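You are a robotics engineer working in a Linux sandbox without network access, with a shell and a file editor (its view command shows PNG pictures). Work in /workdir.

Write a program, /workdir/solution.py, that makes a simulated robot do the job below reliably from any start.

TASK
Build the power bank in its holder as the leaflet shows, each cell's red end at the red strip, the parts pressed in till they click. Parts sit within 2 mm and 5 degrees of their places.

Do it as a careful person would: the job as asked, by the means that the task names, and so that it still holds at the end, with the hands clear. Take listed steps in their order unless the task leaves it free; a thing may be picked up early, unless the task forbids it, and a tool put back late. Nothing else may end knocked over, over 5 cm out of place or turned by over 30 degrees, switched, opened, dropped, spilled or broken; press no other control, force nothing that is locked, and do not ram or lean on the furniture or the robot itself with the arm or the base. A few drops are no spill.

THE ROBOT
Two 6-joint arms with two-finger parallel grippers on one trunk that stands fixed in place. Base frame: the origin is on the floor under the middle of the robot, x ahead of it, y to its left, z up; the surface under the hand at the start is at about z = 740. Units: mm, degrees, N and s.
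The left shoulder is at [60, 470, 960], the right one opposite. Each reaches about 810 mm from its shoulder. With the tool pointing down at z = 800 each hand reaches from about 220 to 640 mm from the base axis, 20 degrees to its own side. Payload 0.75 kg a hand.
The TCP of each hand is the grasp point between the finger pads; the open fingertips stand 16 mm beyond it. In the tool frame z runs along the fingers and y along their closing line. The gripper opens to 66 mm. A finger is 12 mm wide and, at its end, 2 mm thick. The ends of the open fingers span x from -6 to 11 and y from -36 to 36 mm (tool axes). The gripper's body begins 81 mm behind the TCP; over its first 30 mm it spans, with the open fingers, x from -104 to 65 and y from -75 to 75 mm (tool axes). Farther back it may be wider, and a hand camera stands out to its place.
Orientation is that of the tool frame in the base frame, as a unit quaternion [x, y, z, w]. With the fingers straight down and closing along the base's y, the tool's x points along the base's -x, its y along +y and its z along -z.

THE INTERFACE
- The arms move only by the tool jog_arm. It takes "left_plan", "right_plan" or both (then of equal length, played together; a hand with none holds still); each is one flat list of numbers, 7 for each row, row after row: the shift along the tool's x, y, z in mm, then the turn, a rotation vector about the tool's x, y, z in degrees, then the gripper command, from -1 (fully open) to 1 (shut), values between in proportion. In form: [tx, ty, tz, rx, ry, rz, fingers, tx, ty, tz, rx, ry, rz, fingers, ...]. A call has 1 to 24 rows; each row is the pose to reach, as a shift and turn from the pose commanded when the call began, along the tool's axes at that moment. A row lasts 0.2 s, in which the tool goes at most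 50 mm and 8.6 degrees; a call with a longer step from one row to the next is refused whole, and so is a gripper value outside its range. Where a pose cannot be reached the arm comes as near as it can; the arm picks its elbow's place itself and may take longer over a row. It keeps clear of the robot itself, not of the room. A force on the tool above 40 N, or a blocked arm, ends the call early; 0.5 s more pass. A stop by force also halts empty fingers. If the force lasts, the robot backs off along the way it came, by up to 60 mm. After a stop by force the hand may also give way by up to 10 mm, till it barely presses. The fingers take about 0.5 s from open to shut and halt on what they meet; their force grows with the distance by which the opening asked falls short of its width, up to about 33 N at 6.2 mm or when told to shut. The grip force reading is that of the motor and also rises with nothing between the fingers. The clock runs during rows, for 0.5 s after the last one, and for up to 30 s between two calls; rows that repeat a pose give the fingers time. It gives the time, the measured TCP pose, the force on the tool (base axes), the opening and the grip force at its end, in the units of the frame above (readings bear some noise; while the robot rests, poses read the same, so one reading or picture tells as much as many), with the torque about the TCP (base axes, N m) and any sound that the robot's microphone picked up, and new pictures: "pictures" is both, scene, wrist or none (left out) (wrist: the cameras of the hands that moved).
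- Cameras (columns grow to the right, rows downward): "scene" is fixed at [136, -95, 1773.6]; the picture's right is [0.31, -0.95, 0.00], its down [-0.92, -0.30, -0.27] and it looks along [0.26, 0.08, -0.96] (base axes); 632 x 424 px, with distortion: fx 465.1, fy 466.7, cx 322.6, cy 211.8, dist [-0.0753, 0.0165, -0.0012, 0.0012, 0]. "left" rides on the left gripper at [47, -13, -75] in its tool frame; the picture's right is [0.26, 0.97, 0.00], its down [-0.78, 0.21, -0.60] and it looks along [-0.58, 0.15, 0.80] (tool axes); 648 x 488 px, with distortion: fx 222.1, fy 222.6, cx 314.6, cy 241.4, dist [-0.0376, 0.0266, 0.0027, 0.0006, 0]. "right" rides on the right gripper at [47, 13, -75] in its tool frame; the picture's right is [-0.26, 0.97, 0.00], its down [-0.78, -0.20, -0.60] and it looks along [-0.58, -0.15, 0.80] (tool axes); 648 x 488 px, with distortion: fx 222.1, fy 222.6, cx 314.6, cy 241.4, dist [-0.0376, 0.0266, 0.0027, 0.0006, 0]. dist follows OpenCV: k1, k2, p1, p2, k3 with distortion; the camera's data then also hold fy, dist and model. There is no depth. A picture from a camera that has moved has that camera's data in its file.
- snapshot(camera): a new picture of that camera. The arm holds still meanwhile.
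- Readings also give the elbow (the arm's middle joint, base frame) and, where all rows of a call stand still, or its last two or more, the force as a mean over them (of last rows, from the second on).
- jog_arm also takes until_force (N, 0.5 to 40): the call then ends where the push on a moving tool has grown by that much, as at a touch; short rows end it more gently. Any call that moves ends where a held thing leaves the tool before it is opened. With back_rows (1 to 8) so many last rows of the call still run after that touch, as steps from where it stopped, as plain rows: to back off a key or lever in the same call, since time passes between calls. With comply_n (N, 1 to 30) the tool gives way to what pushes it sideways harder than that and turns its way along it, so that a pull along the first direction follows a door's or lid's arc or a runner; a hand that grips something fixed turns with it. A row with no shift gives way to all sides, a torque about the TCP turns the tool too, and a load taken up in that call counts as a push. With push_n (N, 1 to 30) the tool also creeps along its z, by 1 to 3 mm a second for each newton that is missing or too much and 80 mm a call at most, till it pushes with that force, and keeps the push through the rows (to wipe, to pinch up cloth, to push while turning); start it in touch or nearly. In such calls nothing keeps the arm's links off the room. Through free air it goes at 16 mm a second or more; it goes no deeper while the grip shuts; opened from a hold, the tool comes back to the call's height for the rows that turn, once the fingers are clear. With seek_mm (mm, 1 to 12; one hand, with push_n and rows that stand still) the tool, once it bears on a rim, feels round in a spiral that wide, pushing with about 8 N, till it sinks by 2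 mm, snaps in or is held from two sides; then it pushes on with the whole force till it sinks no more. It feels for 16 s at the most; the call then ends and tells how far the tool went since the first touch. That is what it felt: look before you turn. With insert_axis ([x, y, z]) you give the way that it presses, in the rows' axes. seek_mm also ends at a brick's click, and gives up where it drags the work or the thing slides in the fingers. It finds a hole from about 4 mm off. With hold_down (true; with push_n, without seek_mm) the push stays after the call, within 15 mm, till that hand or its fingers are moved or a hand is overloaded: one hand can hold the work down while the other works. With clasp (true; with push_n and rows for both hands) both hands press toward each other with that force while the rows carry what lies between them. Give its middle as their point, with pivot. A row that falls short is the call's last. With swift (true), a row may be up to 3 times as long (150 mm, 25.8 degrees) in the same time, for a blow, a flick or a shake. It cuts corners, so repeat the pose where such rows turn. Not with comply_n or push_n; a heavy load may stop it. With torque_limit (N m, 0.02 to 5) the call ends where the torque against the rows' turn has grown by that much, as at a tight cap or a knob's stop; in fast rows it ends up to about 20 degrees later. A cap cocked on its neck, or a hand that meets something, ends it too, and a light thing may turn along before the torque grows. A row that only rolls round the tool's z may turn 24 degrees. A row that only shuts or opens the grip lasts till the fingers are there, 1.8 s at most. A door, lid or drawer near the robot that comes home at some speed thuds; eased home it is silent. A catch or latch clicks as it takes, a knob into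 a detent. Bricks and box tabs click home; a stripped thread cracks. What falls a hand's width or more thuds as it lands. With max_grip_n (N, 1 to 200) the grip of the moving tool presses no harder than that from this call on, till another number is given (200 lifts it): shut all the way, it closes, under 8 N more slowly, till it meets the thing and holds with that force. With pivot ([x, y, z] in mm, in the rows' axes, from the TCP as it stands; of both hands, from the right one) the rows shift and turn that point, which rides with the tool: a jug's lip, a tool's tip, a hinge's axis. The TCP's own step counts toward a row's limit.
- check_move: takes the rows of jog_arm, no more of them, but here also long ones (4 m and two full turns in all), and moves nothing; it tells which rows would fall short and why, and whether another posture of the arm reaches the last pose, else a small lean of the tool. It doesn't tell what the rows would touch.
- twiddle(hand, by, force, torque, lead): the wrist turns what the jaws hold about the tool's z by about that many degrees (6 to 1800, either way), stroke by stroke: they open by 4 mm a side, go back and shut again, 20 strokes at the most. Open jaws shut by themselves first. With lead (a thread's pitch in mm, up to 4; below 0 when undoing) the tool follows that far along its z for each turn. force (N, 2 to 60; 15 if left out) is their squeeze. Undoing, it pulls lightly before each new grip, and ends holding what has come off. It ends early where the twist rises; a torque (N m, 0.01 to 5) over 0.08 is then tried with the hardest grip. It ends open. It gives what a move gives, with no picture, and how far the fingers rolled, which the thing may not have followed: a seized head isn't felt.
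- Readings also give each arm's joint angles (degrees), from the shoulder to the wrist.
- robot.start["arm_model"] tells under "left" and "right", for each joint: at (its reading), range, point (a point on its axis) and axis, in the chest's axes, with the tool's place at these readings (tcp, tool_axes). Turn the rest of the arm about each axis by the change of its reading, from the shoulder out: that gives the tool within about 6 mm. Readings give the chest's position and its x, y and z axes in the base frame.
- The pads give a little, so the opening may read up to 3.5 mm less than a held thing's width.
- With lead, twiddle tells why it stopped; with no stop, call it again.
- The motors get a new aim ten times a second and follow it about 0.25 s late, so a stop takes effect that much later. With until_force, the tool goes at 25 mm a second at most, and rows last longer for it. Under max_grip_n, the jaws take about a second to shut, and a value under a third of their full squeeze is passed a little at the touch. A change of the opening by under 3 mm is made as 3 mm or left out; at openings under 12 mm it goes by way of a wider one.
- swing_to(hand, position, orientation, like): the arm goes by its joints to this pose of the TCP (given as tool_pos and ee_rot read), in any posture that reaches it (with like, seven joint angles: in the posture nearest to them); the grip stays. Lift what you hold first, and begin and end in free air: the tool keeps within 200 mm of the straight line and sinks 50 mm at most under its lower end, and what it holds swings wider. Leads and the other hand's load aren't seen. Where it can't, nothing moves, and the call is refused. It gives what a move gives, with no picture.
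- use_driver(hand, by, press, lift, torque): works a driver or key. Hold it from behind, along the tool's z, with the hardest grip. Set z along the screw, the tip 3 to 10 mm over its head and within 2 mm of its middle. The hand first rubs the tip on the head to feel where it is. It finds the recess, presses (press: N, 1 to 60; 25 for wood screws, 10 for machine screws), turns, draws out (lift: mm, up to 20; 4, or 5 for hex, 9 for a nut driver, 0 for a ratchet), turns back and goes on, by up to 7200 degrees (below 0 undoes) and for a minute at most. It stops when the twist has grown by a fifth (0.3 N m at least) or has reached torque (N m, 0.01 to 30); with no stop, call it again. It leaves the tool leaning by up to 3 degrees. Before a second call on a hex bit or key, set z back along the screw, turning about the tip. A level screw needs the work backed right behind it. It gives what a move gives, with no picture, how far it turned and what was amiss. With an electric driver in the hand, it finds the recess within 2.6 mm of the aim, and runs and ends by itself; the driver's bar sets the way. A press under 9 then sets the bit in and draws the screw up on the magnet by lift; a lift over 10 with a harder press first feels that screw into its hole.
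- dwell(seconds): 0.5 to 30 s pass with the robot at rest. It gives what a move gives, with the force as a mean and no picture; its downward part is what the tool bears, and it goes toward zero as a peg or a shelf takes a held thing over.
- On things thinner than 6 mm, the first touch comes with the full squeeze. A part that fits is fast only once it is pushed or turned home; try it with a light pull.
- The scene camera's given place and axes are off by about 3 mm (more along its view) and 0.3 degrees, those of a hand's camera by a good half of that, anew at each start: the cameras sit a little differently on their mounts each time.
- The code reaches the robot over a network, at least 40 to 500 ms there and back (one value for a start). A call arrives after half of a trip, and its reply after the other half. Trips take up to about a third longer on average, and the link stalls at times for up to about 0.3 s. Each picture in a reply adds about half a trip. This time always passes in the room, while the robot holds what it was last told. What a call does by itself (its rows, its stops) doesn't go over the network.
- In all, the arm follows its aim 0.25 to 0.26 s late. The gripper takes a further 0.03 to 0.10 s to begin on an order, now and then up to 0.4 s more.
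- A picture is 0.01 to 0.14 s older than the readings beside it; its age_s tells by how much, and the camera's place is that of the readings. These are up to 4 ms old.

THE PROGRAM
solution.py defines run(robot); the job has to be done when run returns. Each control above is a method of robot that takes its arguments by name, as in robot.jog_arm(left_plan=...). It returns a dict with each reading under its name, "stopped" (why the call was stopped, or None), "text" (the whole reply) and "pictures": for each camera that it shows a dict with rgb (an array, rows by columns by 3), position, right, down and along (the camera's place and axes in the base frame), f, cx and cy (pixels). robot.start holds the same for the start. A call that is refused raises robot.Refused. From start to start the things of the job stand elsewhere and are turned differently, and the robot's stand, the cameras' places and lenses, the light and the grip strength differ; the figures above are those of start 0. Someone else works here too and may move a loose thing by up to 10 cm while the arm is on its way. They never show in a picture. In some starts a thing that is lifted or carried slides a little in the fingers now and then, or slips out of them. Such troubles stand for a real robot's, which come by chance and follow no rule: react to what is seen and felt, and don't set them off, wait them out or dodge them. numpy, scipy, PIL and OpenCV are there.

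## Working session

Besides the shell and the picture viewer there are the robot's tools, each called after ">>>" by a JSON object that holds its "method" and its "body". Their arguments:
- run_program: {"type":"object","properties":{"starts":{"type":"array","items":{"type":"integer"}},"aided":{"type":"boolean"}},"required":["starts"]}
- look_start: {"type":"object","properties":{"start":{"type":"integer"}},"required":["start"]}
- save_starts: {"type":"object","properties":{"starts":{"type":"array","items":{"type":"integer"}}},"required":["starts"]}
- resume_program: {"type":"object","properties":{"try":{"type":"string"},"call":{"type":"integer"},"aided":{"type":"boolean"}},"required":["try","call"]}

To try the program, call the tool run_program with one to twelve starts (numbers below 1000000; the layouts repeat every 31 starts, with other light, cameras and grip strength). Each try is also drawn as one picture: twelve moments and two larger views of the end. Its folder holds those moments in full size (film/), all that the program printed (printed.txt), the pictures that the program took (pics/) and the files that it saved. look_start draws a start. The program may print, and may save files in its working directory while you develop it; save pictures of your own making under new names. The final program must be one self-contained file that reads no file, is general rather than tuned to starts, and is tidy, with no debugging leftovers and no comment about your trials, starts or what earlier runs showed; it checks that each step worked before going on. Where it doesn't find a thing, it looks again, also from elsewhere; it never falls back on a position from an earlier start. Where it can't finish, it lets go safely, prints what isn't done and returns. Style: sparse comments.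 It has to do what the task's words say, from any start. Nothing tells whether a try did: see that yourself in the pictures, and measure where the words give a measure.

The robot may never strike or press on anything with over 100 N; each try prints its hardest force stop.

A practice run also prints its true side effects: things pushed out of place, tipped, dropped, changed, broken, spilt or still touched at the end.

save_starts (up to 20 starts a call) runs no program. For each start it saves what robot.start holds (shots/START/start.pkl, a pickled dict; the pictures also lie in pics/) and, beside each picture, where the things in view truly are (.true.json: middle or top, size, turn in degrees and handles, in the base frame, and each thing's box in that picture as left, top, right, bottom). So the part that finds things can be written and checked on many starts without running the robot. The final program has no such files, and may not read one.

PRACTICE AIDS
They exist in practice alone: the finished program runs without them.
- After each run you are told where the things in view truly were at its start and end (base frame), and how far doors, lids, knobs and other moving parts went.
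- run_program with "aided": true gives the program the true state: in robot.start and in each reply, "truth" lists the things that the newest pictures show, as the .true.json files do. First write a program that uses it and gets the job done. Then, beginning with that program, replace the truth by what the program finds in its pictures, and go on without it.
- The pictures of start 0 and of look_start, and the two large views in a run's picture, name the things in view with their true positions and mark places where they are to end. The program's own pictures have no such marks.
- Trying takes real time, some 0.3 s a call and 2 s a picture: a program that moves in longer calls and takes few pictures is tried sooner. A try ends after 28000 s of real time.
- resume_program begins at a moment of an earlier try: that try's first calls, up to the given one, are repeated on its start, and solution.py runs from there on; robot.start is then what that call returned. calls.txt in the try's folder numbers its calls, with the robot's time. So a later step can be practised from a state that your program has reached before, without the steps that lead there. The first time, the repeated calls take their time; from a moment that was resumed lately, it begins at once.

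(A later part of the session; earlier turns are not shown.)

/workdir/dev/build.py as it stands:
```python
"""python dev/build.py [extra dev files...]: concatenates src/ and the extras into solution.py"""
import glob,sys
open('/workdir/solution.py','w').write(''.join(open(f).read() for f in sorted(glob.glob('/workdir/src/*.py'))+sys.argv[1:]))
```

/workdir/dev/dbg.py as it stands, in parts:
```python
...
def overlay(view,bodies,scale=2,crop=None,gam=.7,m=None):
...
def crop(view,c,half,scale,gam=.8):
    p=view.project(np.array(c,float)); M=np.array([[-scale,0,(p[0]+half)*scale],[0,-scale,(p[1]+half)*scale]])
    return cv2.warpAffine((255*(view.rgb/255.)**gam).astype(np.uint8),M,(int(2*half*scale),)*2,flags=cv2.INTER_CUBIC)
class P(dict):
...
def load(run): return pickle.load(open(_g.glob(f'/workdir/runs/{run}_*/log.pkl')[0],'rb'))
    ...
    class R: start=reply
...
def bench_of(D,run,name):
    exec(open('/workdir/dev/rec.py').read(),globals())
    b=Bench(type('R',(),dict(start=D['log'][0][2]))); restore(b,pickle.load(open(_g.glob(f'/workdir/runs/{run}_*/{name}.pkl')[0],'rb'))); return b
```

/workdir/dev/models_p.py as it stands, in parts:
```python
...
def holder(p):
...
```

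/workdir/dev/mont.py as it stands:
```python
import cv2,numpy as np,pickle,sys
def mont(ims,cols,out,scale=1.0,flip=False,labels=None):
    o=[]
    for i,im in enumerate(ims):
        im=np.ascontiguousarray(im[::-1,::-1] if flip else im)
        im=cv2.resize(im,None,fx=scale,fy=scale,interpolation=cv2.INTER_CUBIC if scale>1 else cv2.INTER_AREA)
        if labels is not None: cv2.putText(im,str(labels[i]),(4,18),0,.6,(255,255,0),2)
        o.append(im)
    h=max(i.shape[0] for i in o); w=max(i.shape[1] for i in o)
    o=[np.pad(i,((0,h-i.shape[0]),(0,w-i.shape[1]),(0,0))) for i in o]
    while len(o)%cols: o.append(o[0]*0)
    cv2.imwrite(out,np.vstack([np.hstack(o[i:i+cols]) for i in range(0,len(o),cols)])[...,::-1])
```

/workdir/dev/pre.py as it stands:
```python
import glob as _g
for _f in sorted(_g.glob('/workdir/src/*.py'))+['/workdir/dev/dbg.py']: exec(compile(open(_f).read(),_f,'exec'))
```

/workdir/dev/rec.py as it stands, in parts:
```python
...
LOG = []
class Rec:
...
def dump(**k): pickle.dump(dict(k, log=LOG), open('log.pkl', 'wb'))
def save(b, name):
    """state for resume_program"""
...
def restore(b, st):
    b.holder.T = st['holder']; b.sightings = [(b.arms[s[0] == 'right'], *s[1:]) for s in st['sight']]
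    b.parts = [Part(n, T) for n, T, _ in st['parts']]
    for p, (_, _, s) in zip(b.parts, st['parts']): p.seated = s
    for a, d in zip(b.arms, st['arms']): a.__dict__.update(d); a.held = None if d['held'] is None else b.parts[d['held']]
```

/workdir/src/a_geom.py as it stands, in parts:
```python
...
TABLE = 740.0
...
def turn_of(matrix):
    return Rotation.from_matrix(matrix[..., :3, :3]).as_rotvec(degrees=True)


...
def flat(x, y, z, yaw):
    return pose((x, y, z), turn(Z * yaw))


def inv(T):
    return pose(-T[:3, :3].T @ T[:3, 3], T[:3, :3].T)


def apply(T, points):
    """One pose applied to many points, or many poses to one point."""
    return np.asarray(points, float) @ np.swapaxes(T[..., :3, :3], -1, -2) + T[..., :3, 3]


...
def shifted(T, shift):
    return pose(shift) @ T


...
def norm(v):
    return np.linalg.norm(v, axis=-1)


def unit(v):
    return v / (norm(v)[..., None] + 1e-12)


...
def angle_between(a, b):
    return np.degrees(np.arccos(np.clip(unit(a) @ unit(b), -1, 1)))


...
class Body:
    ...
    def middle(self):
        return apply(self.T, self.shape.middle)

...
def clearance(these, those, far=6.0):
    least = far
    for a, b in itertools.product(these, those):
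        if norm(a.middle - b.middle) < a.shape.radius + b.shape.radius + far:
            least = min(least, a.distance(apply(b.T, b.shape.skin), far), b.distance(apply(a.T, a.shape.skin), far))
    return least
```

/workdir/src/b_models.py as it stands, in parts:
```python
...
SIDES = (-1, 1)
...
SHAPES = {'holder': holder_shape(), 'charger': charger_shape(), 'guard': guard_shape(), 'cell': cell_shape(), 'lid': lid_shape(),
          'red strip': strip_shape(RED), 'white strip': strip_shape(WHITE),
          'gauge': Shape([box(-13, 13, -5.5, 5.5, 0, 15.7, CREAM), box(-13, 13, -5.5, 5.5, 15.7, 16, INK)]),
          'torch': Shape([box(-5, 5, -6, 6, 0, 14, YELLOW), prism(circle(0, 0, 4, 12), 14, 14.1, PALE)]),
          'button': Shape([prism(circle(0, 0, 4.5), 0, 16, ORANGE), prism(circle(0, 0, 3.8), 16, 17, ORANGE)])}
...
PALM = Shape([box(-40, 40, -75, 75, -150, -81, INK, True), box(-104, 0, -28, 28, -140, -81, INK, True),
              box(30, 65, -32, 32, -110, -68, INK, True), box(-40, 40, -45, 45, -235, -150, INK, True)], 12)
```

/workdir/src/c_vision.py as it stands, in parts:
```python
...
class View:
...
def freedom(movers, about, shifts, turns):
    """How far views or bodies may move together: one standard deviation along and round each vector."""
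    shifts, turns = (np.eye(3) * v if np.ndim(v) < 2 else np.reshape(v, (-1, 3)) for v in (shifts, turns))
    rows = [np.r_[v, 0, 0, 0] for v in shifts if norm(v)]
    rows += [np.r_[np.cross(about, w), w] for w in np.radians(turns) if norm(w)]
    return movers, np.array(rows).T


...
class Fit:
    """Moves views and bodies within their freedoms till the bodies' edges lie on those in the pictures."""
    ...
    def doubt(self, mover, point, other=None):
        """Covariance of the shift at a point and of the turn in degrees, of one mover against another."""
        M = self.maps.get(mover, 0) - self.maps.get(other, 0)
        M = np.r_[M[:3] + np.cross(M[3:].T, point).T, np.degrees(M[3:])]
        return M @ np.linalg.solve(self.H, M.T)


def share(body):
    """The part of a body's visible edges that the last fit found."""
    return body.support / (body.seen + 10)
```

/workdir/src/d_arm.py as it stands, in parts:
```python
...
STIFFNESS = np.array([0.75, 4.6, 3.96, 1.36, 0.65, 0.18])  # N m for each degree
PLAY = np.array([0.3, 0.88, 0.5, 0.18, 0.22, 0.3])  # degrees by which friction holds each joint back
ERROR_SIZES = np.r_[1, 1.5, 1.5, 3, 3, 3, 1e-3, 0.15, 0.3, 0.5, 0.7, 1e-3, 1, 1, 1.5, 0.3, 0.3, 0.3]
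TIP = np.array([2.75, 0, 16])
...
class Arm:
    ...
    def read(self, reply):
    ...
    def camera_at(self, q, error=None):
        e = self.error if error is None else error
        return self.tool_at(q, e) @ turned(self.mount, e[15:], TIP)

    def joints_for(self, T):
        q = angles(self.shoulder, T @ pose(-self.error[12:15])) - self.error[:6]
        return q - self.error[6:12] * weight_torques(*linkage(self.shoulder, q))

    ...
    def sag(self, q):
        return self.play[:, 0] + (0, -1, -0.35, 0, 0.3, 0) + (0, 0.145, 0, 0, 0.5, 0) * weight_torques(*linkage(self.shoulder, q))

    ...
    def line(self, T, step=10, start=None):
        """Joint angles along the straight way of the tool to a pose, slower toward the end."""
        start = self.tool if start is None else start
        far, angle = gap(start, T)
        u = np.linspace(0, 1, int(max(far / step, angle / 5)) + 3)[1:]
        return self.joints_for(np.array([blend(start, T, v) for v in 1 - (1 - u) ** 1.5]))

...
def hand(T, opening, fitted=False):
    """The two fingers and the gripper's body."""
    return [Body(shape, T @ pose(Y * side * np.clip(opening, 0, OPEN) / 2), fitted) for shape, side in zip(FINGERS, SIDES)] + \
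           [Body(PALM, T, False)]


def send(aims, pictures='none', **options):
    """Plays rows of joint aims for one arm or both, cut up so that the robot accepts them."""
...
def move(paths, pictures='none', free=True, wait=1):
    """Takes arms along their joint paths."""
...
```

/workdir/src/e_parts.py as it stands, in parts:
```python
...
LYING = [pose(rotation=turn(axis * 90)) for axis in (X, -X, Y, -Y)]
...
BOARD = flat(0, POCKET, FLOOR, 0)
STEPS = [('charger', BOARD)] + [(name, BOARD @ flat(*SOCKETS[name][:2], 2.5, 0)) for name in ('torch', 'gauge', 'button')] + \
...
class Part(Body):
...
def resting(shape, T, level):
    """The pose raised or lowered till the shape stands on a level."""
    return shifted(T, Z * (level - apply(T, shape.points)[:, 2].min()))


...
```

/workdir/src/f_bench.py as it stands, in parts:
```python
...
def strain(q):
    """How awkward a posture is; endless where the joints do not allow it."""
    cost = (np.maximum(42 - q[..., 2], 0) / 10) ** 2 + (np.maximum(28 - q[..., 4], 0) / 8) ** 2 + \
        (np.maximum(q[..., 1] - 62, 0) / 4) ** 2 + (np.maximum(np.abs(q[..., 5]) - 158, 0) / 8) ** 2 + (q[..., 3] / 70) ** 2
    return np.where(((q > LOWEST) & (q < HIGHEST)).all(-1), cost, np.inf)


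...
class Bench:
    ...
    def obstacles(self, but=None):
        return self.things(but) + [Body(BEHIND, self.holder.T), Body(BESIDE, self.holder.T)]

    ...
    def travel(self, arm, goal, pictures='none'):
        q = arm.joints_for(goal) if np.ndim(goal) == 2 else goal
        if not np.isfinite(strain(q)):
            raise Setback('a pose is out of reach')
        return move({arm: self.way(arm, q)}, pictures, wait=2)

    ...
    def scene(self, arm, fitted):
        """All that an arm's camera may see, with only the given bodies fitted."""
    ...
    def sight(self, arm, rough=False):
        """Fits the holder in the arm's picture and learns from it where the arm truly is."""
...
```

View /workdir/v/a.png

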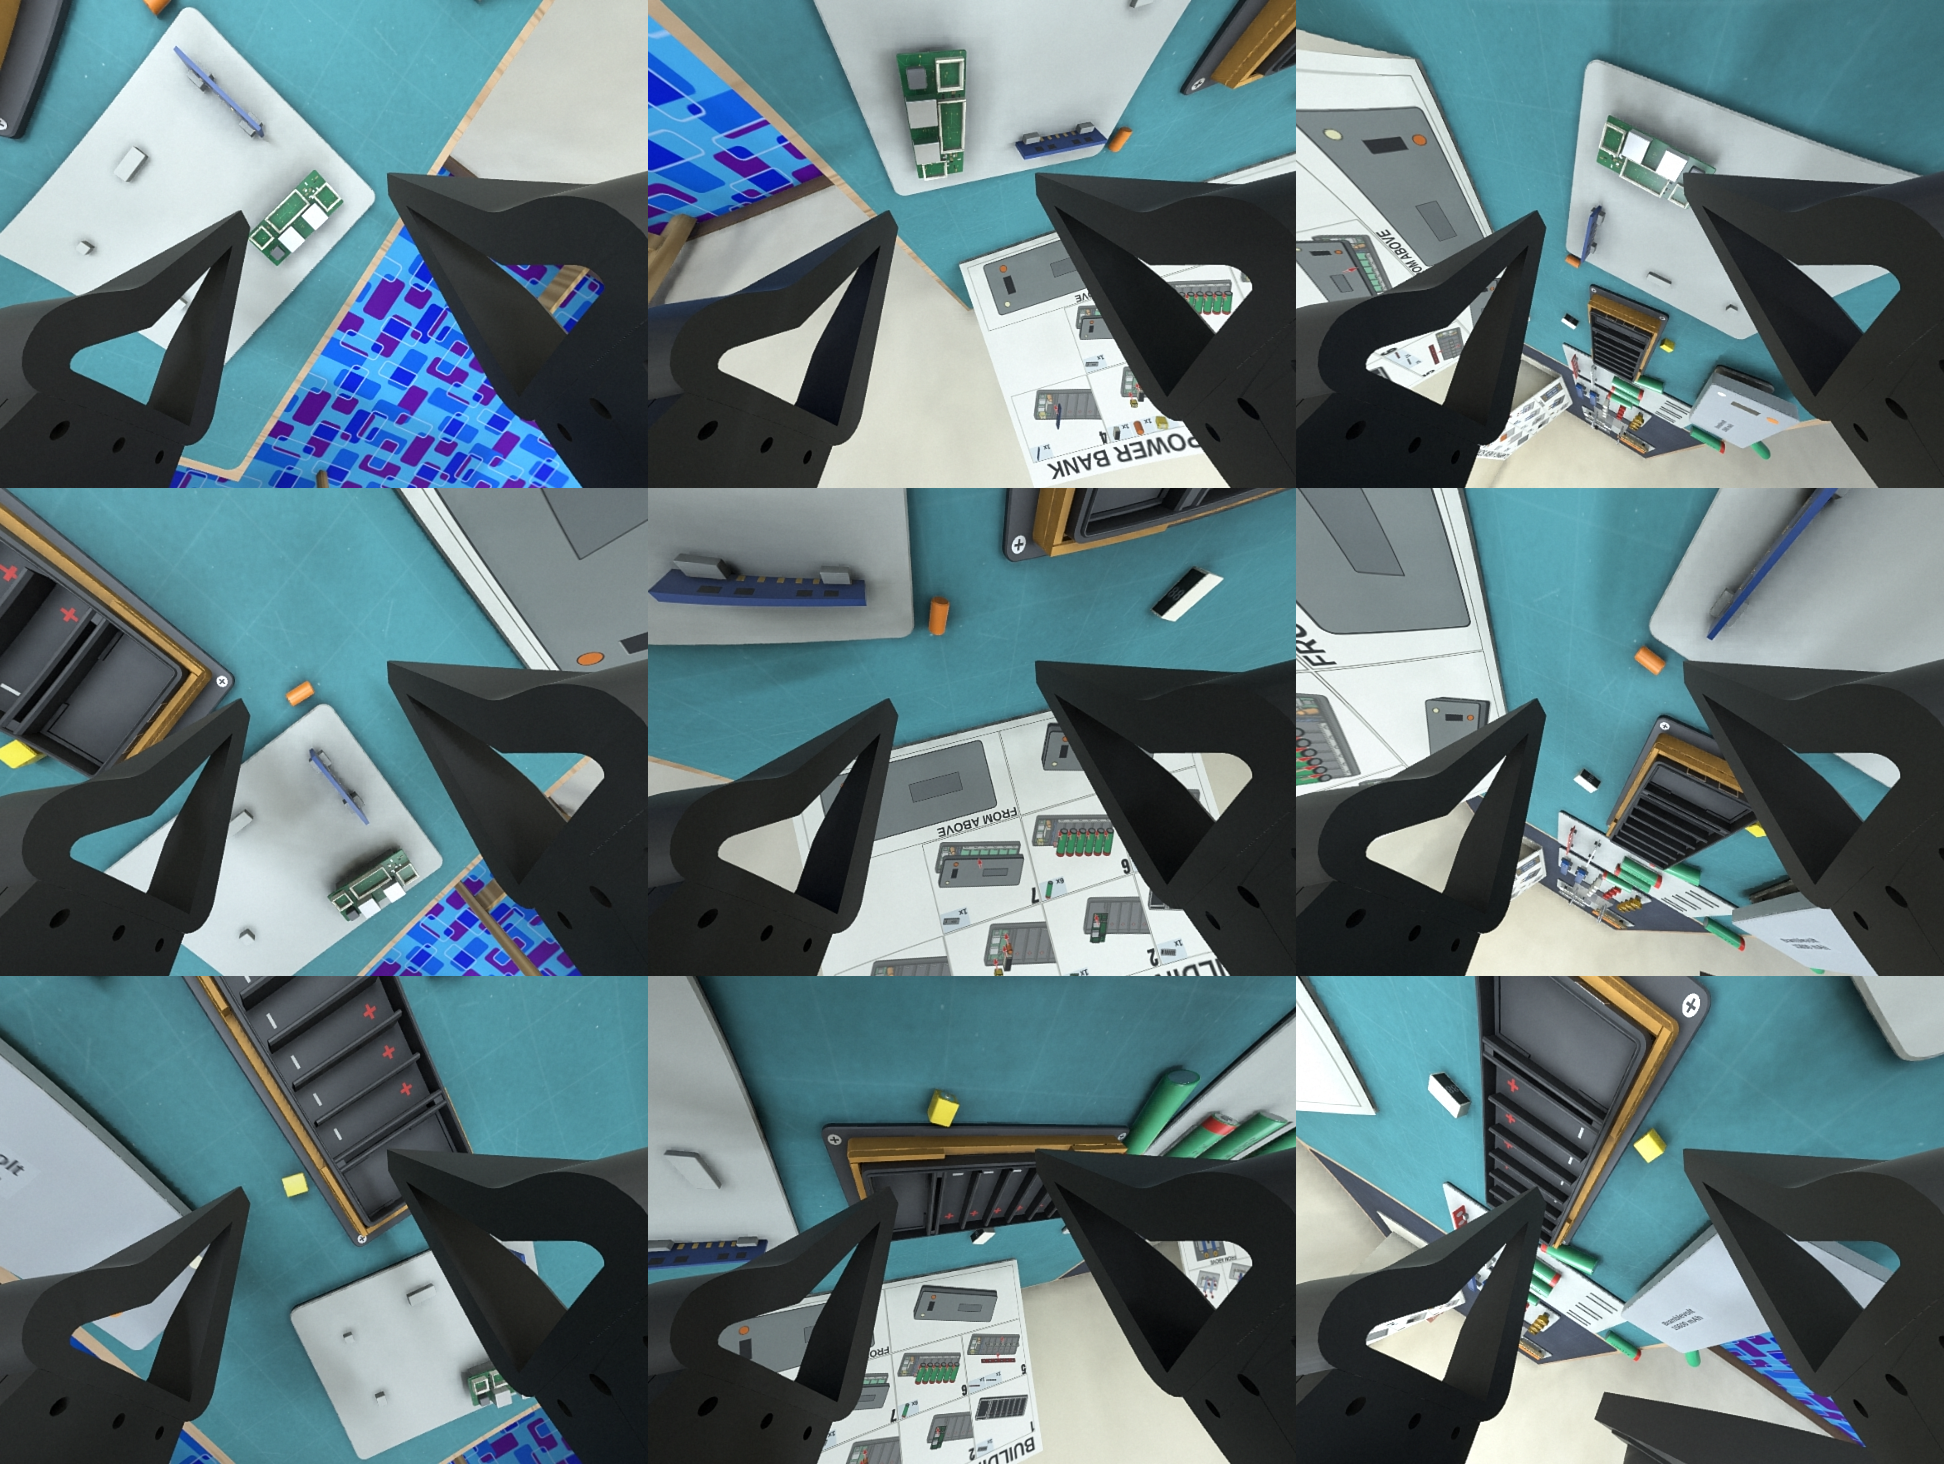

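```bash
cd /workdir; sed -i 's/(0, -1, -0.35, 0, 0.3, 0) +/(0, -0.05, 0.5, 0, 0.05, 0) +/; s/PLAY = np.array(\[0.3, 0.88, 0.5, 0.18, 0.22, 0.3\])/PLAY = np.array([0.28, 0.78, 0.5, 0.18, 0.22, 0.35])/' src/d_arm.py
cat > src/g_plan.py <<'E'


# ---------------------------------------------------------------- planning how a part gets to its place

TIP_CORNERS = np.array([(x, y, 16) for x in (-2.2, 7.7) for y in SIDES])
LEG = 6.0


class Step:
    """One arm with one grip, and the pose of the part at which it is taken or left."""

    def __init__(self, what, arm, grip, width, T, taker=None):
        self.what, self.arm, self.grip, self.width, self.T, self.taker = what, arm, grip, width, T, taker


class Planner:
    """Finds the cheapest chain of grips, with rests on the lid and handovers in the air, from a part to its place."""

    def __init__(self, bench, part, seat):
        self.bench, self.part, kind = bench, part, part.kind
        self.grips, self.widths, own = kind.grips, kind.widths, kind.costs
        self.bearer = next((arm for arm in bench.arms if arm.held is part), None)
        if self.bearer:
            self.grips, self.widths, own = np.r_[self.grips, [inv(self.bearer.hold)]], np.r_[self.widths, self.bearer.width], np.r_[own, 0]
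        lid = next(p for p in bench.parts if p.name == 'lid')
        yaws = range(0, 360, 20)
        rests = [resting(part.shape, lid.T @ flat(0, y, 0, yaw) @ rest, lid.T[2, 3] + 13) for y in (-30, 15, 55) for rest in kind.rests
                 for yaw in (yaws[:1] if part.name == 'button' and rest[2, 2] > 0.5 else yaws)
                 if part.name != 'cell' or abs(np.sin(np.radians(yaw))) < 0.7]
        self.poses = np.array([part.T, seat] + rests)[:, None] @ kind.symmetries
        floors = np.array([part.foot, TABLE] + [lid.T[2, 3] + 13] * len(rests))
        self.cost = np.stack([self.effort(arm, self.poses[:, :, None] @ self.grips, floors[:, None, None]) for arm in bench.arms], 2)
        self.cost[1] *= 2
        self.cost += own
        self.checked, self.hop = {}, np.full((2, len(own), len(own)), np.inf)
        if kind.shape.radius > 30:
            self.airs = np.array([flat(x, y, 850, yaw) for x in (370, 430) for y in (-70, 0, 70) for yaw in range(0, 360, 30)])
            self.air = np.array([self.effort(arm, self.airs[:, None] @ self.grips, TABLE) for arm in bench.arms])
            reach = np.array([np.concatenate([apply(b.T, b.shape.points)[:, 0] for b in hand(g, 20)]) for g in self.grips])
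            apart = reach.min(1)[:, None] - reach.max(1)
            hop = (self.air[0][:, :, None] + self.air[1][:, None]).min(0) + np.where(np.maximum(apart, apart.T) > 10, LEG, np.inf)
            self.hop = np.array([hop, hop.T])

    def effort(self, arm, tools, floor):
        """The cost of each pose of the tool, as far as that can be told without looking at the things around it."""
        up = tools[..., 2, :]
        tips = np.min([up[..., :3] @ (x, 0, 16) for x in (-2.2, 7.7)], 0) + up[..., 3] - np.abs(up[..., 1]) * (self.widths / 2 + 6)
        palm = (up[..., :3] @ PALM.points.T).min(-1) + up[..., 3]
        ok = (tips > floor + 0.7) & (palm > TABLE + 16) & (up[..., 2] < -0.5)
        T, cost = tools[ok], np.full(ok.shape, np.inf)
        tilt = np.degrees(np.arccos(-T[:, 2, 2].clip(-1, 1)))
        slant = np.degrees(np.arccos(T[:, 2, :3] @ unit(arm.mount[:3, 3] - TIP)))
        cost[ok] = np.maximum(strain(arm.joints_for(T)), strain(arm.joints_for(shifted(T, Z * 15)))) + \
            (tilt / 36) ** 2 + (slant / 55) ** 2 + (T[:, 2, 1] / 0.25) ** 2 + np.maximum(TABLE + 30 - palm[ok], 0) / 8
        return cost

    def fits(self, k, s, a, g):
        """Checks a grip against the things around a pose and adds the cost of a tight fit; false if that is news."""
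        if (k, s, g) in self.checked:
            return True
        T, around = self.poses[k, s] @ self.grips[g], self.bench.obstacles(self.part)
        if k == 1:
            drop = drop_for(self.bench, self.part, T, self.widths[g])
            extra = np.inf if drop is None else drop / 4
        else:
            bodies = [hand(shifted(T, Z * up), self.widths[g] + 9) for up in (0, 12)]
            room = min(min(clearance(b[:2], around), clearance(b[2:], around, 10) - 4) for b in bodies)
            extra = np.inf if room < 0.5 else (6 - room) ** 2 / 6
        self.checked[k, s, g] = extra
        self.cost[k, s, :, g] += extra
        return extra < 0.3

    def plan(self):
        """The steps to the part's place, or None."""
        while True:
            cost = self.cost.min(1)
            holding = [cost[1]]
            for _ in range(3):
                lying = (cost[2:] + holding[-1]).min((1, 2), initial=np.inf)
                rested = (cost[2:] + lying[:, None, None] + LEG).min(0, initial=np.inf)
                holding.append(np.minimum.reduce([cost[1], rested, (self.hop + holding[-1][::-1, None]).min(2)]))
            steps, uses = [], []

            def use(what, k, a, g):
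                s = self.cost[k, :, a, g].argmin()
                uses.append((k, s, a, g))
                steps.append(Step(what, self.bench.arms[a], self.grips[g], self.widths[g], self.poses[k, s]))

            def take(k, then):
                a, g = np.unravel_index((cost[k] + then).argmin(), then.shape)
                use('pick', k, a, g)
                return a, g
            a, g = (self.bench.arms.index(self.bearer), len(self.grips) - 1) if self.bearer else take(0, holding[-1])
            if not np.isfinite(holding[-1][a, g] + (0 if self.bearer else cost[0, a, g])):
                return None
            for then in holding[-2::-1]:
                rested = cost[2:, a, g] + (cost[2:] + then).min((1, 2), initial=np.inf) + LEG
                passed = self.hop[a, g] + then[1 - a]
                if cost[1, a, g] <= min(rested.min(initial=np.inf), passed.min()):
                    break
                if rested.min(initial=np.inf) < passed.min():
                    use('rest', rested.argmin() + 2, a, g)
                    a, g = take(rested.argmin() + 2, then)
                else:
                    h = passed.argmin()
                    T = self.airs[(self.air[a, :, g] + self.air[1 - a, :, h]).argmin()]
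                    taker = Step('take', self.bench.arms[1 - a], self.grips[h], self.widths[h], T)
                    steps.append(Step('pass', self.bench.arms[a], self.grips[g], self.widths[g], T, taker))
                    a, g = 1 - a, h
            use('seat', 1, a, g)
            if all([self.fits(*u) for u in uses]):
                return steps


def drop_for(bench, part, T, width):
    """How far above its place a part has to be let go for the fingers to have room."""
    around = bench.obstacles(part)
    for drop in np.arange(0, part.kind.drop + 0.1, 1.0):
        bodies = hand(shifted(T, Z * drop), width + 2)
        if clearance(bodies[:2], around, 2) > 0.3 and clearance(bodies[2:], around) > 4:
            return drop
    return None
E
sed -i '/^TIP_CORNERS/d' src/g_plan.py
cat >> dev/dbg.py <<'E'
NAMES={'red contact strip':'red strip','white contact strip':'white strip','protection board':'guard','round cell':'cell','charger board':'charger','charge gauge':'gauge','power button':'button','torch module':'torch','upper shell':'lid'}
def truth(s):
    import json
    T={}
    for f in _g.glob(f'/workdir/shots/{s}/pics/*.true.json'):
        for t in json.load(open(f))['things']: T[(t['name'],tuple(t['centre']))]=t
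    return list(T.values())
def parts_of(things,rng=np.random.default_rng(0)):
    out=[]
    for t in things:
        n=NAMES.get(t['name'])
        if not n: continue
        yaw=t['yaw']+(90 if n in ('cell','charger','lid','gauge','torch') else 0); T=flat(0,0,0,yaw)
        if n=='button': T=T@LYING[2]
        if n in('gauge','torch'): T=T@LYING[rng.integers(2)]
        T[:3,3]=np.array(t['centre'])-T[:3,:3]@SHAPES[n].middle
        out.append(Part(n,resting(SHAPES[n],T,max(740,t['foot_top_z'][0]))))
    return out
E
cat > /tmp/t7.py <<'E'
exec(open('/workdir/dev/pre.py').read())
def tilt(T): return round(angle_between(T[:3,2],-Z))
for s in map(int,sys.argv[1:]):
    b=Bench(type('R',(),dict(start=pickle.load(open(f'shots/{s}/start.pkl','rb')))))
    b.parts=parts_of(truth(s)); R=[p for p in b.parts if p.name=='red strip'][0].middle
    b.holder.T=flat(485 if R[0]<610 else 535, round((R[1]-250)/50)*50+15,740,0); print('start',s,b.holder.T[:2,3])
    for name,seat in STEPS[:-1]:
        p=[p for p in b.parts if p.name==name and not p.seated]
        if not p: continue
        p=p[0]; t=time.time(); pl=Planner(b,p,b.holder.T@seat); st=pl.plan()
        print('  ',name,p.middle.round(),'NONE' if st is None else ' '.join(f"{x.what}:{x.arm.side[0]}{tilt(x.T@x.grip)}/q3={x.arm.joints_for(x.T@x.grip)[2]:.0f}" for x in st),len(pl.checked),'%.1fs'%(time.time()-t))
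        p.T=b.holder.T@seat; p.seated=True
E
python /tmp/t7.py 19 18 2 25
```

```text
start 19 [535. -35.]
   charger [ 532. -314.  759.] pick:r8/q3=88 seat:r8/q3=48 2 0.0s
   torch [474. -81. 746.] NONE 14 0.1s
   gauge [624. -18. 746.] NONE 0 0.1s
   button [ 604. -180.  744.] pick:r15/q3=47 rest:r0/q3=69 pick:r48/q3=65 seat:r42/q3=79 250 0.6s
   guard [ 575. -238.  754.] pick:r8/q3=62 seat:r8/q3=40 2 0.1s
   red strip [628. 200. 754.] pick:l40/q3=49 seat:l40/q3=41 2 0.1s
   white strip [582. 200. 754.] pick:l16/q3=62 seat:l16/q3=44 2 0.1s
   cell [319. 236. 749.] pick:l8/q3=115 rest:l8/q3=56 pick:r16/q3=76 seat:r16/q3=48 49 0.5s
   cell [290. 102. 749.] pick:r19/q3=57 seat:r16/q3=43 14 0.2s
   cell [478.  79. 749.] pick:l8/q3=60 rest:l8/q3=74 pick:r24/q3=82 seat:r24/q3=45 36 0.3s
   cell [510. 305. 749.] pick:l24/q3=57 seat:l26/q3=42 6 0.1s
   cell [503. 200. 755.] pick:l16/q3=90 seat:l19/q3=41 11 0.2s
   cell [503. 146. 755.] pick:l8/q3=41 seat:l13/q3=43 8 0.1s
start 18 [ 535. -135.]
   charger [ 641. -398.  759.] pick:r8/q3=41 seat:r8/q3=71 2 0.0s
   torch [627. -89. 746.] pick:r36/q3=45 rest:r36/q3=65 pick:r48/q3=52 seat:r42/q3=75 320 0.9s
   gauge [572.  -5. 746.] pick:l42/q3=55 rest:l48/q3=61 pick:r12/q3=75 seat:r12/q3=78 13 0.1s
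   button [ 395. -323.  744.] pick:r0/q3=117 rest:r0/q3=95 pick:r54/q3=67 seat:r36/q3=48 400 1.0s
   guard [ 655. -312.  754.] NONE 0 0.1s
   red strip [638.  94. 754.] NONE 0 0.1s
   white strip [592.  95. 754.] pick:l24/q3=45 pass:l24/q3=67 seat:r16/q3=74 2 0.1s
   cell [320. 115. 749.] pick:r21/q3=53 seat:r8/q3=67 54 0.7s
   cell [321.  66. 749.] pick:r0/q3=43 seat:r0/q3=40 15 0.2s
   cell [326.  -8. 749.] pick:r8/q3=74 seat:r8/q3=56 22 0.2s
   cell [510. 209. 749.] pick:l16/q3=94 rest:l16/q3=38 pick:r8/q3=87 seat:r8/q3=48 24 0.2s
   cell [454. 107. 751.] pick:l24/q3=92 rest:l24/q3=46 pick:r16/q3=76 seat:r16/q3=52 22 0.2s
   cell [447.  38. 754.] pick:r16/q3=43 rest:r16/q3=73 pick:r16/q3=111 seat:r16/q3=43 15 0.2s
start 2 [535.  15.]
   charger [ 625. -267.  759.] pick:r16/q3=49 seat:r16/q3=40 2 0.0s
   torch [ 544. -158.  752.] pick:r48/q3=98 seat:r42/q3=52 2 0.1s
   gauge [ 409. -277.  746.] pick:r42/q3=128 rest:r48/q3=69 pick:r24/q3=90 seat:r24/q3=51 73 0.2s
   button [ 553. -198.  750.] pick:r48/q3=67 seat:r42/q3=70 7 0.1s
   guard [ 656. -185.  754.] NONE 0 0.1s
   red strip [659. 247. 754.] NONE 0 0.1s
   white strip [613. 247. 754.] pick:l16/q3=47 seat:l16/q3=47 2 0.1s
   cell [400. 313. 754.] pick:l32/q3=106 seat:l33/q3=48 10 0.2s
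   cell [467. 223. 754.] pick:l24/q3=87 seat:l26/q3=45 10 0.2s
   cell [331. 217. 749.] pick:l16/q3=127 seat:l19/q3=44 8 0.1s
   cell [535. 302. 755.] pick:l16/q3=99 seat:l16/q3=43 8 0.1s
   cell [534. 248. 755.] pick:l16/q3=90 seat:l16/q3=47 12 0.2s
   cell [547. 165. 754.] pick:l0/q3=47 seat:l10/q3=42 12 0.2s
start 25 [535. 115.]
   charger [ 555. -180.  759.] pick:r8/q3=60 rest:r8/q3=42 pick:l24/q3=51 seat:l24/q3=41 4 0.0s
   torch [437.  -8. 746.] pick:l12/q3=43 rest:l12/q3=92 pick:l54/q3=67 seat:l36/q3=42 229 0.6s
   gauge [629.  98. 746.] NONE 0 0.1s
   button [552. -71. 750.] pick:r48/q3=69 seat:r42/q3=56 5 0.1s
   guard [585. -98. 754.] pick:r32/q3=51 pass:r32/q3=61 seat:l24/q3=64 2 0.1s
   red strip [628. 350. 754.] pick:l16/q3=50 seat:l16/q3=46 2 0.1s
   white strip [582. 350. 754.] pick:l8/q3=63 seat:l8/q3=48 2 0.1s
   cell [326. 438. 749.] pick:l8/q3=141 seat:l8/q3=44 43 0.5s
   cell [364. 358. 752.] pick:l13/q3=132 seat:l8/q3=48 12 0.2s
   cell [330. 268. 749.] pick:l8/q3=119 seat:l8/q3=55 22 0.2s
   cell [513. 446. 749.] pick:l8/q3=102 seat:l8/q3=62 26 0.2s
   cell [503. 350. 755.] pick:l8/q3=101 seat:l8/q3=67 30 0.2s
   cell [373. 187. 749.] pick:l19/q3=120 seat:l16/q3=84 74 0.4s
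```

```bash
cd /workdir; cat > src/h_hands.py <<'E'


# ---------------------------------------------------------------- taking and leaving parts

def hover(arm, T, height):
    """Joint angles above a pose, drawn in toward the shoulder where the arm would be too straight."""
    inward = unit((arm.shoulder - T[:3, 3]) * (1, 1, 0))
    q = arm.joints_for(np.array([shifted(T, Z * height + inward * d) for d in range(0, 60, 3)]))
    return q[(strain(q) + np.arange(len(q)) * 0.5).argmin()]


def settle_at(arm, T, within=0.8, tries=3):
    for _ in range(tries):
        if norm(arm.tip - apply(T, TIP)) < within:
            break
        move({arm: arm.joints_for(T)})


def squeeze(arm, grip, pictures='none', **options):
    arm.grip = grip
    return send({arm: [arm.aim] * 3}, pictures, **options)


def find_hold(bench, arm, loose=1.0):
    """Fits the held part in the hand's picture; false if it is not seen there."""
    view, part, T = bench.view(arm), arm.held, arm.tool
    axes = T[:3, :3].T
    Fit([(view, bench.scene(arm, [part]))],
        [freedom([part], arm.tip, axes * np.array([[1.5 * loose], [0.3], [1.5 * loose]]), axes * np.array([[1], [3 * loose], [1]]))], (12, 5, 3))
    arm.hold = inv(T) @ part.T
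    return share(part) > 0.4
E
cat > dev/e5.py <<'E'
def refit(b, arm, part, views, size=4):
    views.append((b.view(arm), b.scene(arm, [part])))
    Fit(views, [freedom([part], part.middle, np.diag([size, size, size]), np.diag([1, 1, size * 1.5]))] + [freedom([v], v.T[:3, 3], 0.2, 0.1) for v, _ in views], (24, 8, 3))
    print('refit', part.T[:3, 3], turn_of(part.T), '%.2f' % share(part))
def rel(b, arm, seat):
    view = b.sight(arm); ok = find_hold(b, arm); C = view.T @ inv(arm.camera_at(arm.q))
    E = inv(seat) @ C @ arm.held.T
    print(len(LOG) - 1, 'rel', E[:3, 3], turn_of(E), 'share %.2f %.2f' % (share(b.holder), share(arm.held)), 'C', apply(C, arm.tip) - arm.tip, 'hold', (inv(arm.hold) @ np.r_[TIP, 1])[:3], 'F', arm.reply[arm.side + '_wrist_force'])
    return C
def run(robot):
    robot = Rec(robot); b = Bench(robot); L, R = b.arms
    restore(b, pickle.load(open('/workdir/runs/013_start19/a.pkl', 'rb')))
    for a in b.arms: a.play = np.c_[np.zeros(6), PLAY]
    d = b.holder.T[:3, 3] - (535, -35, 740)
    part = Part('charger', shifted(flat(532, -314, 755, -15), d)); b.parts = [part, Part('lid', shifted(flat(370, -13, 760, 8), d))]
    seat = b.holder.T @ BOARD
    try:
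        st = Planner(b, part, seat).plan()[0]; A = st.arm; views = []
        b.travel(A, hover(A, part.T @ st.grip, 55), 'wrist'); refit(b, A, part, views, 6)
        move({A: A.line(shifted(part.T @ st.grip, Z * 14))}, 'wrist'); refit(b, A, part, views, 1.5)
        A.grip = st.width + 6; T = part.T @ st.grip
        move({A: A.line(shifted(T, Z * 5), 4)}); print(A.tip - apply(T, TIP))
        move({A: A.line(T, 3)}, 'wrist'); print(A.tip - apply(T, TIP)); 
        r = squeeze(A, 0, 'wrist'); print(r['text'][:10], A.opening, r[A.side + '_grip_force'], A.tip - apply(T, TIP))
        A.held, A.hold, A.width = part, inv(A.tool) @ part.T, st.width
        move({A: A.line(shifted(A.tool, Z * 25))}, 'wrist'); h = A.hold; print(find_hold(b, A), share(part), (inv(h) @ A.hold)[:3, 3], turn_of(inv(h) @ A.hold), A.opening)
        b.travel(A, hover(A, seat @ inv(A.hold), 25), 'wrist'); C = rel(b, A, seat)
        move({A: A.line(inv(C) @ shifted(seat, Z * 12) @ inv(A.hold), 4)}, 'wrist'); C = rel(b, A, seat)
        move({A: A.line(inv(C) @ shifted(seat, Z * 5) @ inv(A.hold), 3)}, 'wrist'); C = rel(b, A, seat)
        save(b, 'a')
        for z in (2, -1, -4):
            r = move({A: A.line(inv(C) @ shifted(seat, Z * z) @ inv(A.hold), 3)}, 'wrist', free=False); rel(b, A, seat); print([k for k in r if k[:4] not in ('left', 'righ', 'ches')])
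    finally:
        dump()
E
python dev/build.py dev/rec.py dev/e5.py
```

```text
(no output)
```

>>> {"method": "resume_program", "body": {"try": "013_start19", "call": 24, "aided": true}}

```text
start 19: the program ran to its end; ended at 104 s after 12 calls; force stops 0; side effects: pb board is still touched; picture: runs/014_start19/film.png
truly, at the start (base frame, mm): red contact strip middle [628.0, 200.0, 754.0], turned -90.0 degrees; white contact strip middle [582.0, 200.0, 754.0], turned -90.0 degrees; protection board middle [575.0, -238.0, 754.0], turned -101.0 degrees; round cell middle [319.0, 236.0, 749.0], turned 88.0 degrees; round cell middle [290.0, 102.0, 749.0], turned 46.0 degrees; round cell middle [478.0, 79.0, 749.0], turned 108.0 degrees; round cell middle [510.0, 305.0, 749.0], turned 102.0 degrees; round cell middle [503.0, 200.0, 755.0], turned -90.0 degrees; round cell middle [503.0, 146.0, 755.0], turned 90.0 degrees; charger board middle [532.0, -314.0, 759.0], turned -105.0 degrees; charge gauge middle [624.0, -18.0, 745.0], turned 68.0 degrees; power button middle [604.0, -180.0, 744.0], turned 73.0 degrees; torch module middle [474.0, -81.0, 745.0], turned -107.0 degrees; upper shell middle [370.0, -13.0, 767.0], turned -82.0 degrees; lower shell middle [535.0, -35.0, 762.0], turned -90.0 degrees; parts board middle [497.0, -258.0, 747.0], turned -101.0 degrees
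truly, at the end (base frame, mm): red contact strip middle [628.0, 200.0, 754.0], turned -90.0 degrees; white contact strip middle [582.0, 200.0, 754.0], turned -90.0 degrees; protection board middle [574.0, -239.0, 754.0], turned -101.0 degrees; round cell middle [319.0, 236.0, 749.0], turned 88.0 degrees; round cell middle [290.0, 102.0, 749.0], turned 46.0 degrees; round cell middle [478.0, 79.0, 749.0], turned 108.0 degrees; round cell middle [510.0, 305.0, 749.0], turned 102.0 degrees; round cell middle [503.0, 200.0, 755.0], turned -90.0 degrees; round cell middle [503.0, 146.0, 755.0], turned 90.0 degrees; charger board middle [536.0, -106.0, 764.0], turned -90.0 degrees; charge gauge middle [624.0, -18.0, 745.0], turned 68.0 degrees; torch module middle [474.0, -81.0, 745.0], turned -107.0 degrees; upper shell middle [370.0, -13.0, 767.0], turned -82.0 degrees; lower shell middle [535.0, -35.0, 762.0], turned -90.0 degrees; parts board middle [497.0, -258.0, 747.0], turned -101.0 degrees; parts board middle [370.0, -13.0, 756.0], turned -80.0 degrees
refit [ 523.97 -314.44  751.06] [ -0.07   0.26 -15.11] 0.67
refit [ 524.06 -314.28  751.44] [ -0.26   0.28 -15.11] 0.74
[-2.19 -0.24  4.07]
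[0.68 0.32 1.67]
t: 89.9
le 33.8 33.3 [2.9  1.04 1.78]
True 0.7487646753962882 [2.33 2.58 0.48] [-0.72 -0.55  0.16] 33.8
7 rel [-1.17  2.16 26.12] [-1.02  0.57  0.05] share 0.00 0.81 C [0.09 0.59 0.25] hold [ 0.15 -8.45  6.54] F [-15.1, -10.8, 1.6]
8 rel [ 1.17 -0.2  11.75] [0.25 0.25 0.12] share 0.00 0.78 C [0.37 0.47 0.45] hold [ 0.17 -8.43  6.71] F [1.7, 1.7, 2.6]
9 rel [-0.73 -2.19  1.45] [ 0.98 -0.13 -0.16] share 0.00 0.81 C [0.25 0.63 0.76] hold [ 0.18 -8.39  6.72] F [10.4, 4.4, 4.8]
saved a at call 9 t 79.0 98.8
10 rel [-0.47 -0.42 -0.1 ] [-0.6   0.69  0.09] share 0.00 0.70 C [0.62 0.91 0.77] hold [ 0.16 -8.39  6.68] F [-15.0, -10.6, 2.0]
['stopped', 'text', 't', 'truth', 'pictures']
11 rel [ 0.08  0.23 -0.21] [-0.42 -0.4  -0.03] share 0.00 0.72 C [0.13 0.75 0.55] hold [ 0.18 -8.39  6.7 ] F [15.2, 11.6, -0.9]
['stopped', 'text', 't', 'truth', 'pictures']
12 rel [ 0.29  0.18 -0.3 ] [-0.31 -0.54 -0.07] share 0.00 0.74 C [-0.46 -0.03  0.63] hold [ 0.19 -8.43  6.48] F [0.3, 1.1, 8.7]
['stopped', 'text', 't', 'truth', 'pictures']
```

```bash
cd /workdir; cat > /tmp/t8.py <<'E'
exec(open('/workdir/dev/pre.py').read())
D=load('014'); b=bench_of(D,'014','a'); A=b.arms[1]; ims=[]
for i in (4,5,8,9,10,12):
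    A.read(D['log'][i][2]); v=View(D['log'][i][2]['pictures']['right'],A.camera_at(A.q))
    ims.append(crop(v,A.tip,110,3,.7))
mont(ims,3,'v/a.png',1)
print([t for t in D['log'][12][2]['truth'] if 'charger' in t['name']])
print([[t['centre'] for t in D['log'][i][2]['truth'] if 'charger' in t['name']] for i in range(7,13)])
E
python /tmp/t8.py
```

```text
[{'name': 'charger board', 'centre': [536.0, -106.0, 764.0], 'size': [30.0, 66.0, 8.0], 'yaw': -90.0, 'tilt': 3, 'foot_top_z': [759.0, 768.0]}]
[[[534.0, -104.0, 790.0]], [[536.0, -107.0, 776.0]], [[534.0, -109.0, 765.0]], [[534.0, -107.0, 764.0]], [[535.0, -106.0, 764.0]], [[536.0, -106.0, 764.0]]]
```

View /workdir/v/a.png

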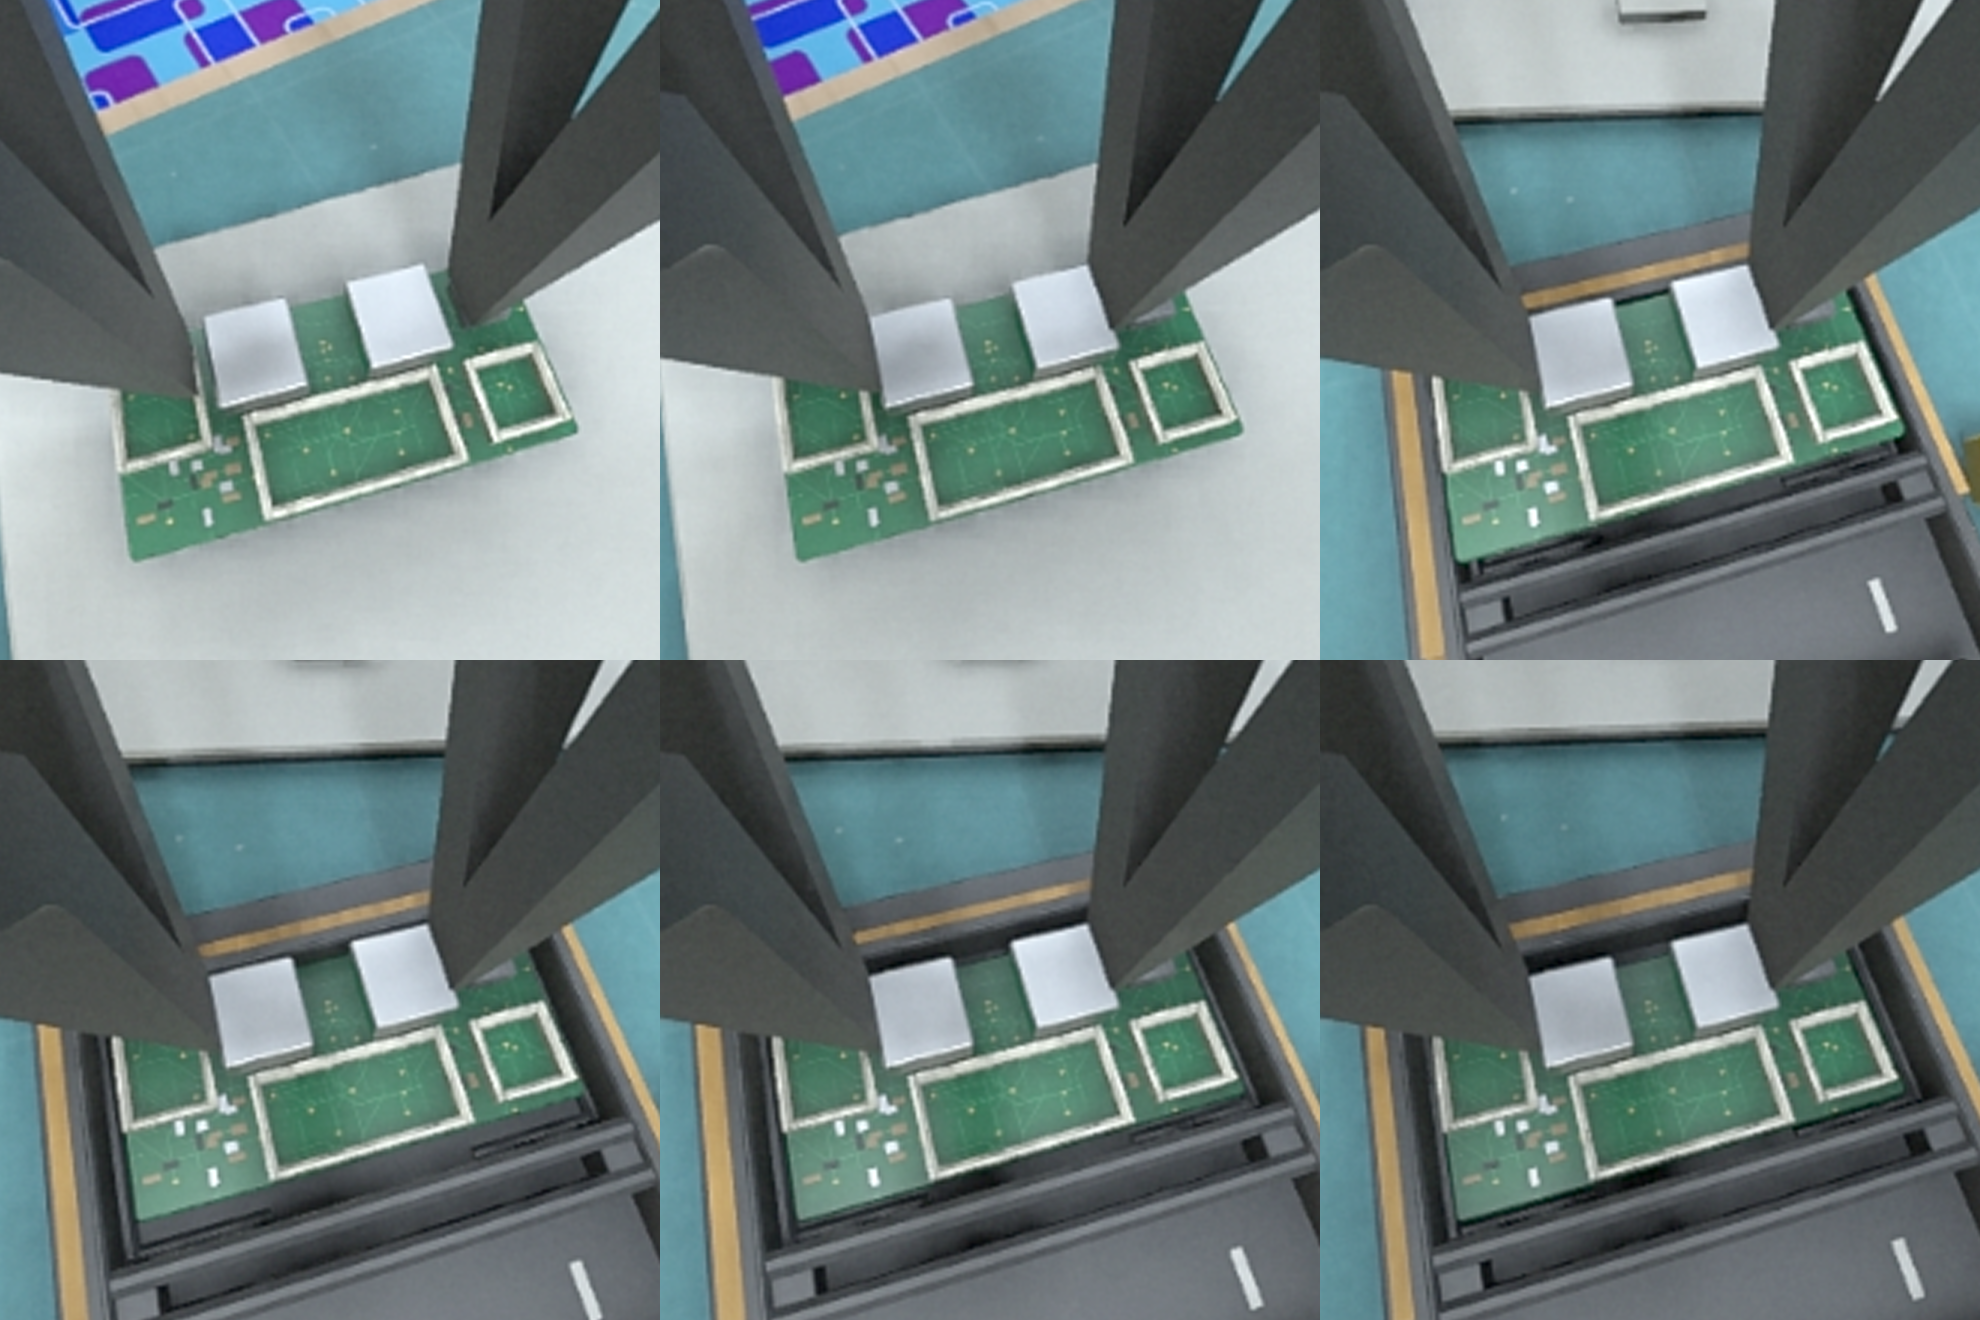

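```bash
cd /workdir; cat > /tmp/t9.py <<'E'
exec(open('/workdir/dev/pre.py').read())
D=load('014'); b=bench_of(D,'014','a'); A=b.arms[1]; ims=[]
for i in range(1,13):
    r=D['log'][i][2]
    print(i,[(t['centre'],t['tilt'],t['yaw'],t['foot_top_z']) for t in r.get('truth',[]) if 'charger' in t['name']])
seat=b.holder.T@BOARD
for i in (7,8,9,10,12):
    A.read(D['log'][i][2]); v=b.sight(A); sc=b.scene(A,[A.held,b.holder]); p=A.held
    f=Fit([(v,sc)],[freedom([p],A.tip,2,5),freedom([v],A.tip,.5,.3)],(12,5,3,3)); E=inv(seat)@p.T
    print(i,E[:3,3],turn_of(E),np.sqrt(np.diag(f.doubt(p,p.middle,v))),share(p),share(b.holder))
    if i in(8,12): ims.append(overlay(v,sc,4,(A.tip,950,900),m=f.matches[0]))
mont(ims,2,'v/a.png',1,True)
E
python /tmp/t9.py
```

```text
1 [([532.0, -314.0, 759.0], 0, -105.0, [755.0, 763.0])]
2 [([532.0, -314.0, 759.0], 0, -105.0, [755.0, 763.0])]
3 [([532.0, -314.0, 759.0], 0, -105.0, [755.0, 763.0])]
4 [([533.0, -314.0, 759.0], 0, -105.0, [755.0, 763.0])]
5 [([534.0, -312.0, 759.0], 0, -105.0, [755.0, 763.0])]
6 [([534.0, -313.0, 782.0], 0, -105.0, [778.0, 786.0])]
7 [([534.0, -104.0, 790.0], 1, -90.0, [786.0, 794.0])]
8 [([536.0, -107.0, 776.0], 2, -90.0, [771.0, 780.0])]
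9 [([534.0, -109.0, 765.0], 2, -90.0, [760.0, 770.0])]
10 [([534.0, -107.0, 764.0], 1, -90.0, [759.0, 768.0])]
11 [([535.0, -106.0, 764.0], 2, -90.0, [759.0, 768.0])]
12 [([536.0, -106.0, 764.0], 3, -90.0, [759.0, 768.0])]
7 [-1.16  2.14 26.12] [-0.72  0.58  0.03] [0.04 0.03 0.14 0.76 0.36 0.09] 0.7667243677801161 0.8894545563017351
8 [ 1.18 -0.2  11.73] [0.37 0.19 0.11] [0.04 0.03 0.14 0.72 0.38 0.09] 0.7812536055506 0.8853447418673249
9 [-0.76 -2.12  1.24] [ 1.85 -0.28 -0.17] [0.04 0.03 0.14 0.64 0.4  0.09] 0.7998144646224035 0.8724778746102606
10 [-0.46 -0.52 -0.28] [-0.91  0.57  0.09] [0.04 0.03 0.14 0.76 0.41 0.1 ] 0.7773303162390496 0.8945423001134684
12 [ 0.31  0.21 -0.38] [ 0.13 -0.85 -0.01] [0.04 0.03 0.15 0.86 0.43 0.11] 0.6943916583810549 0.8615111358107166
```

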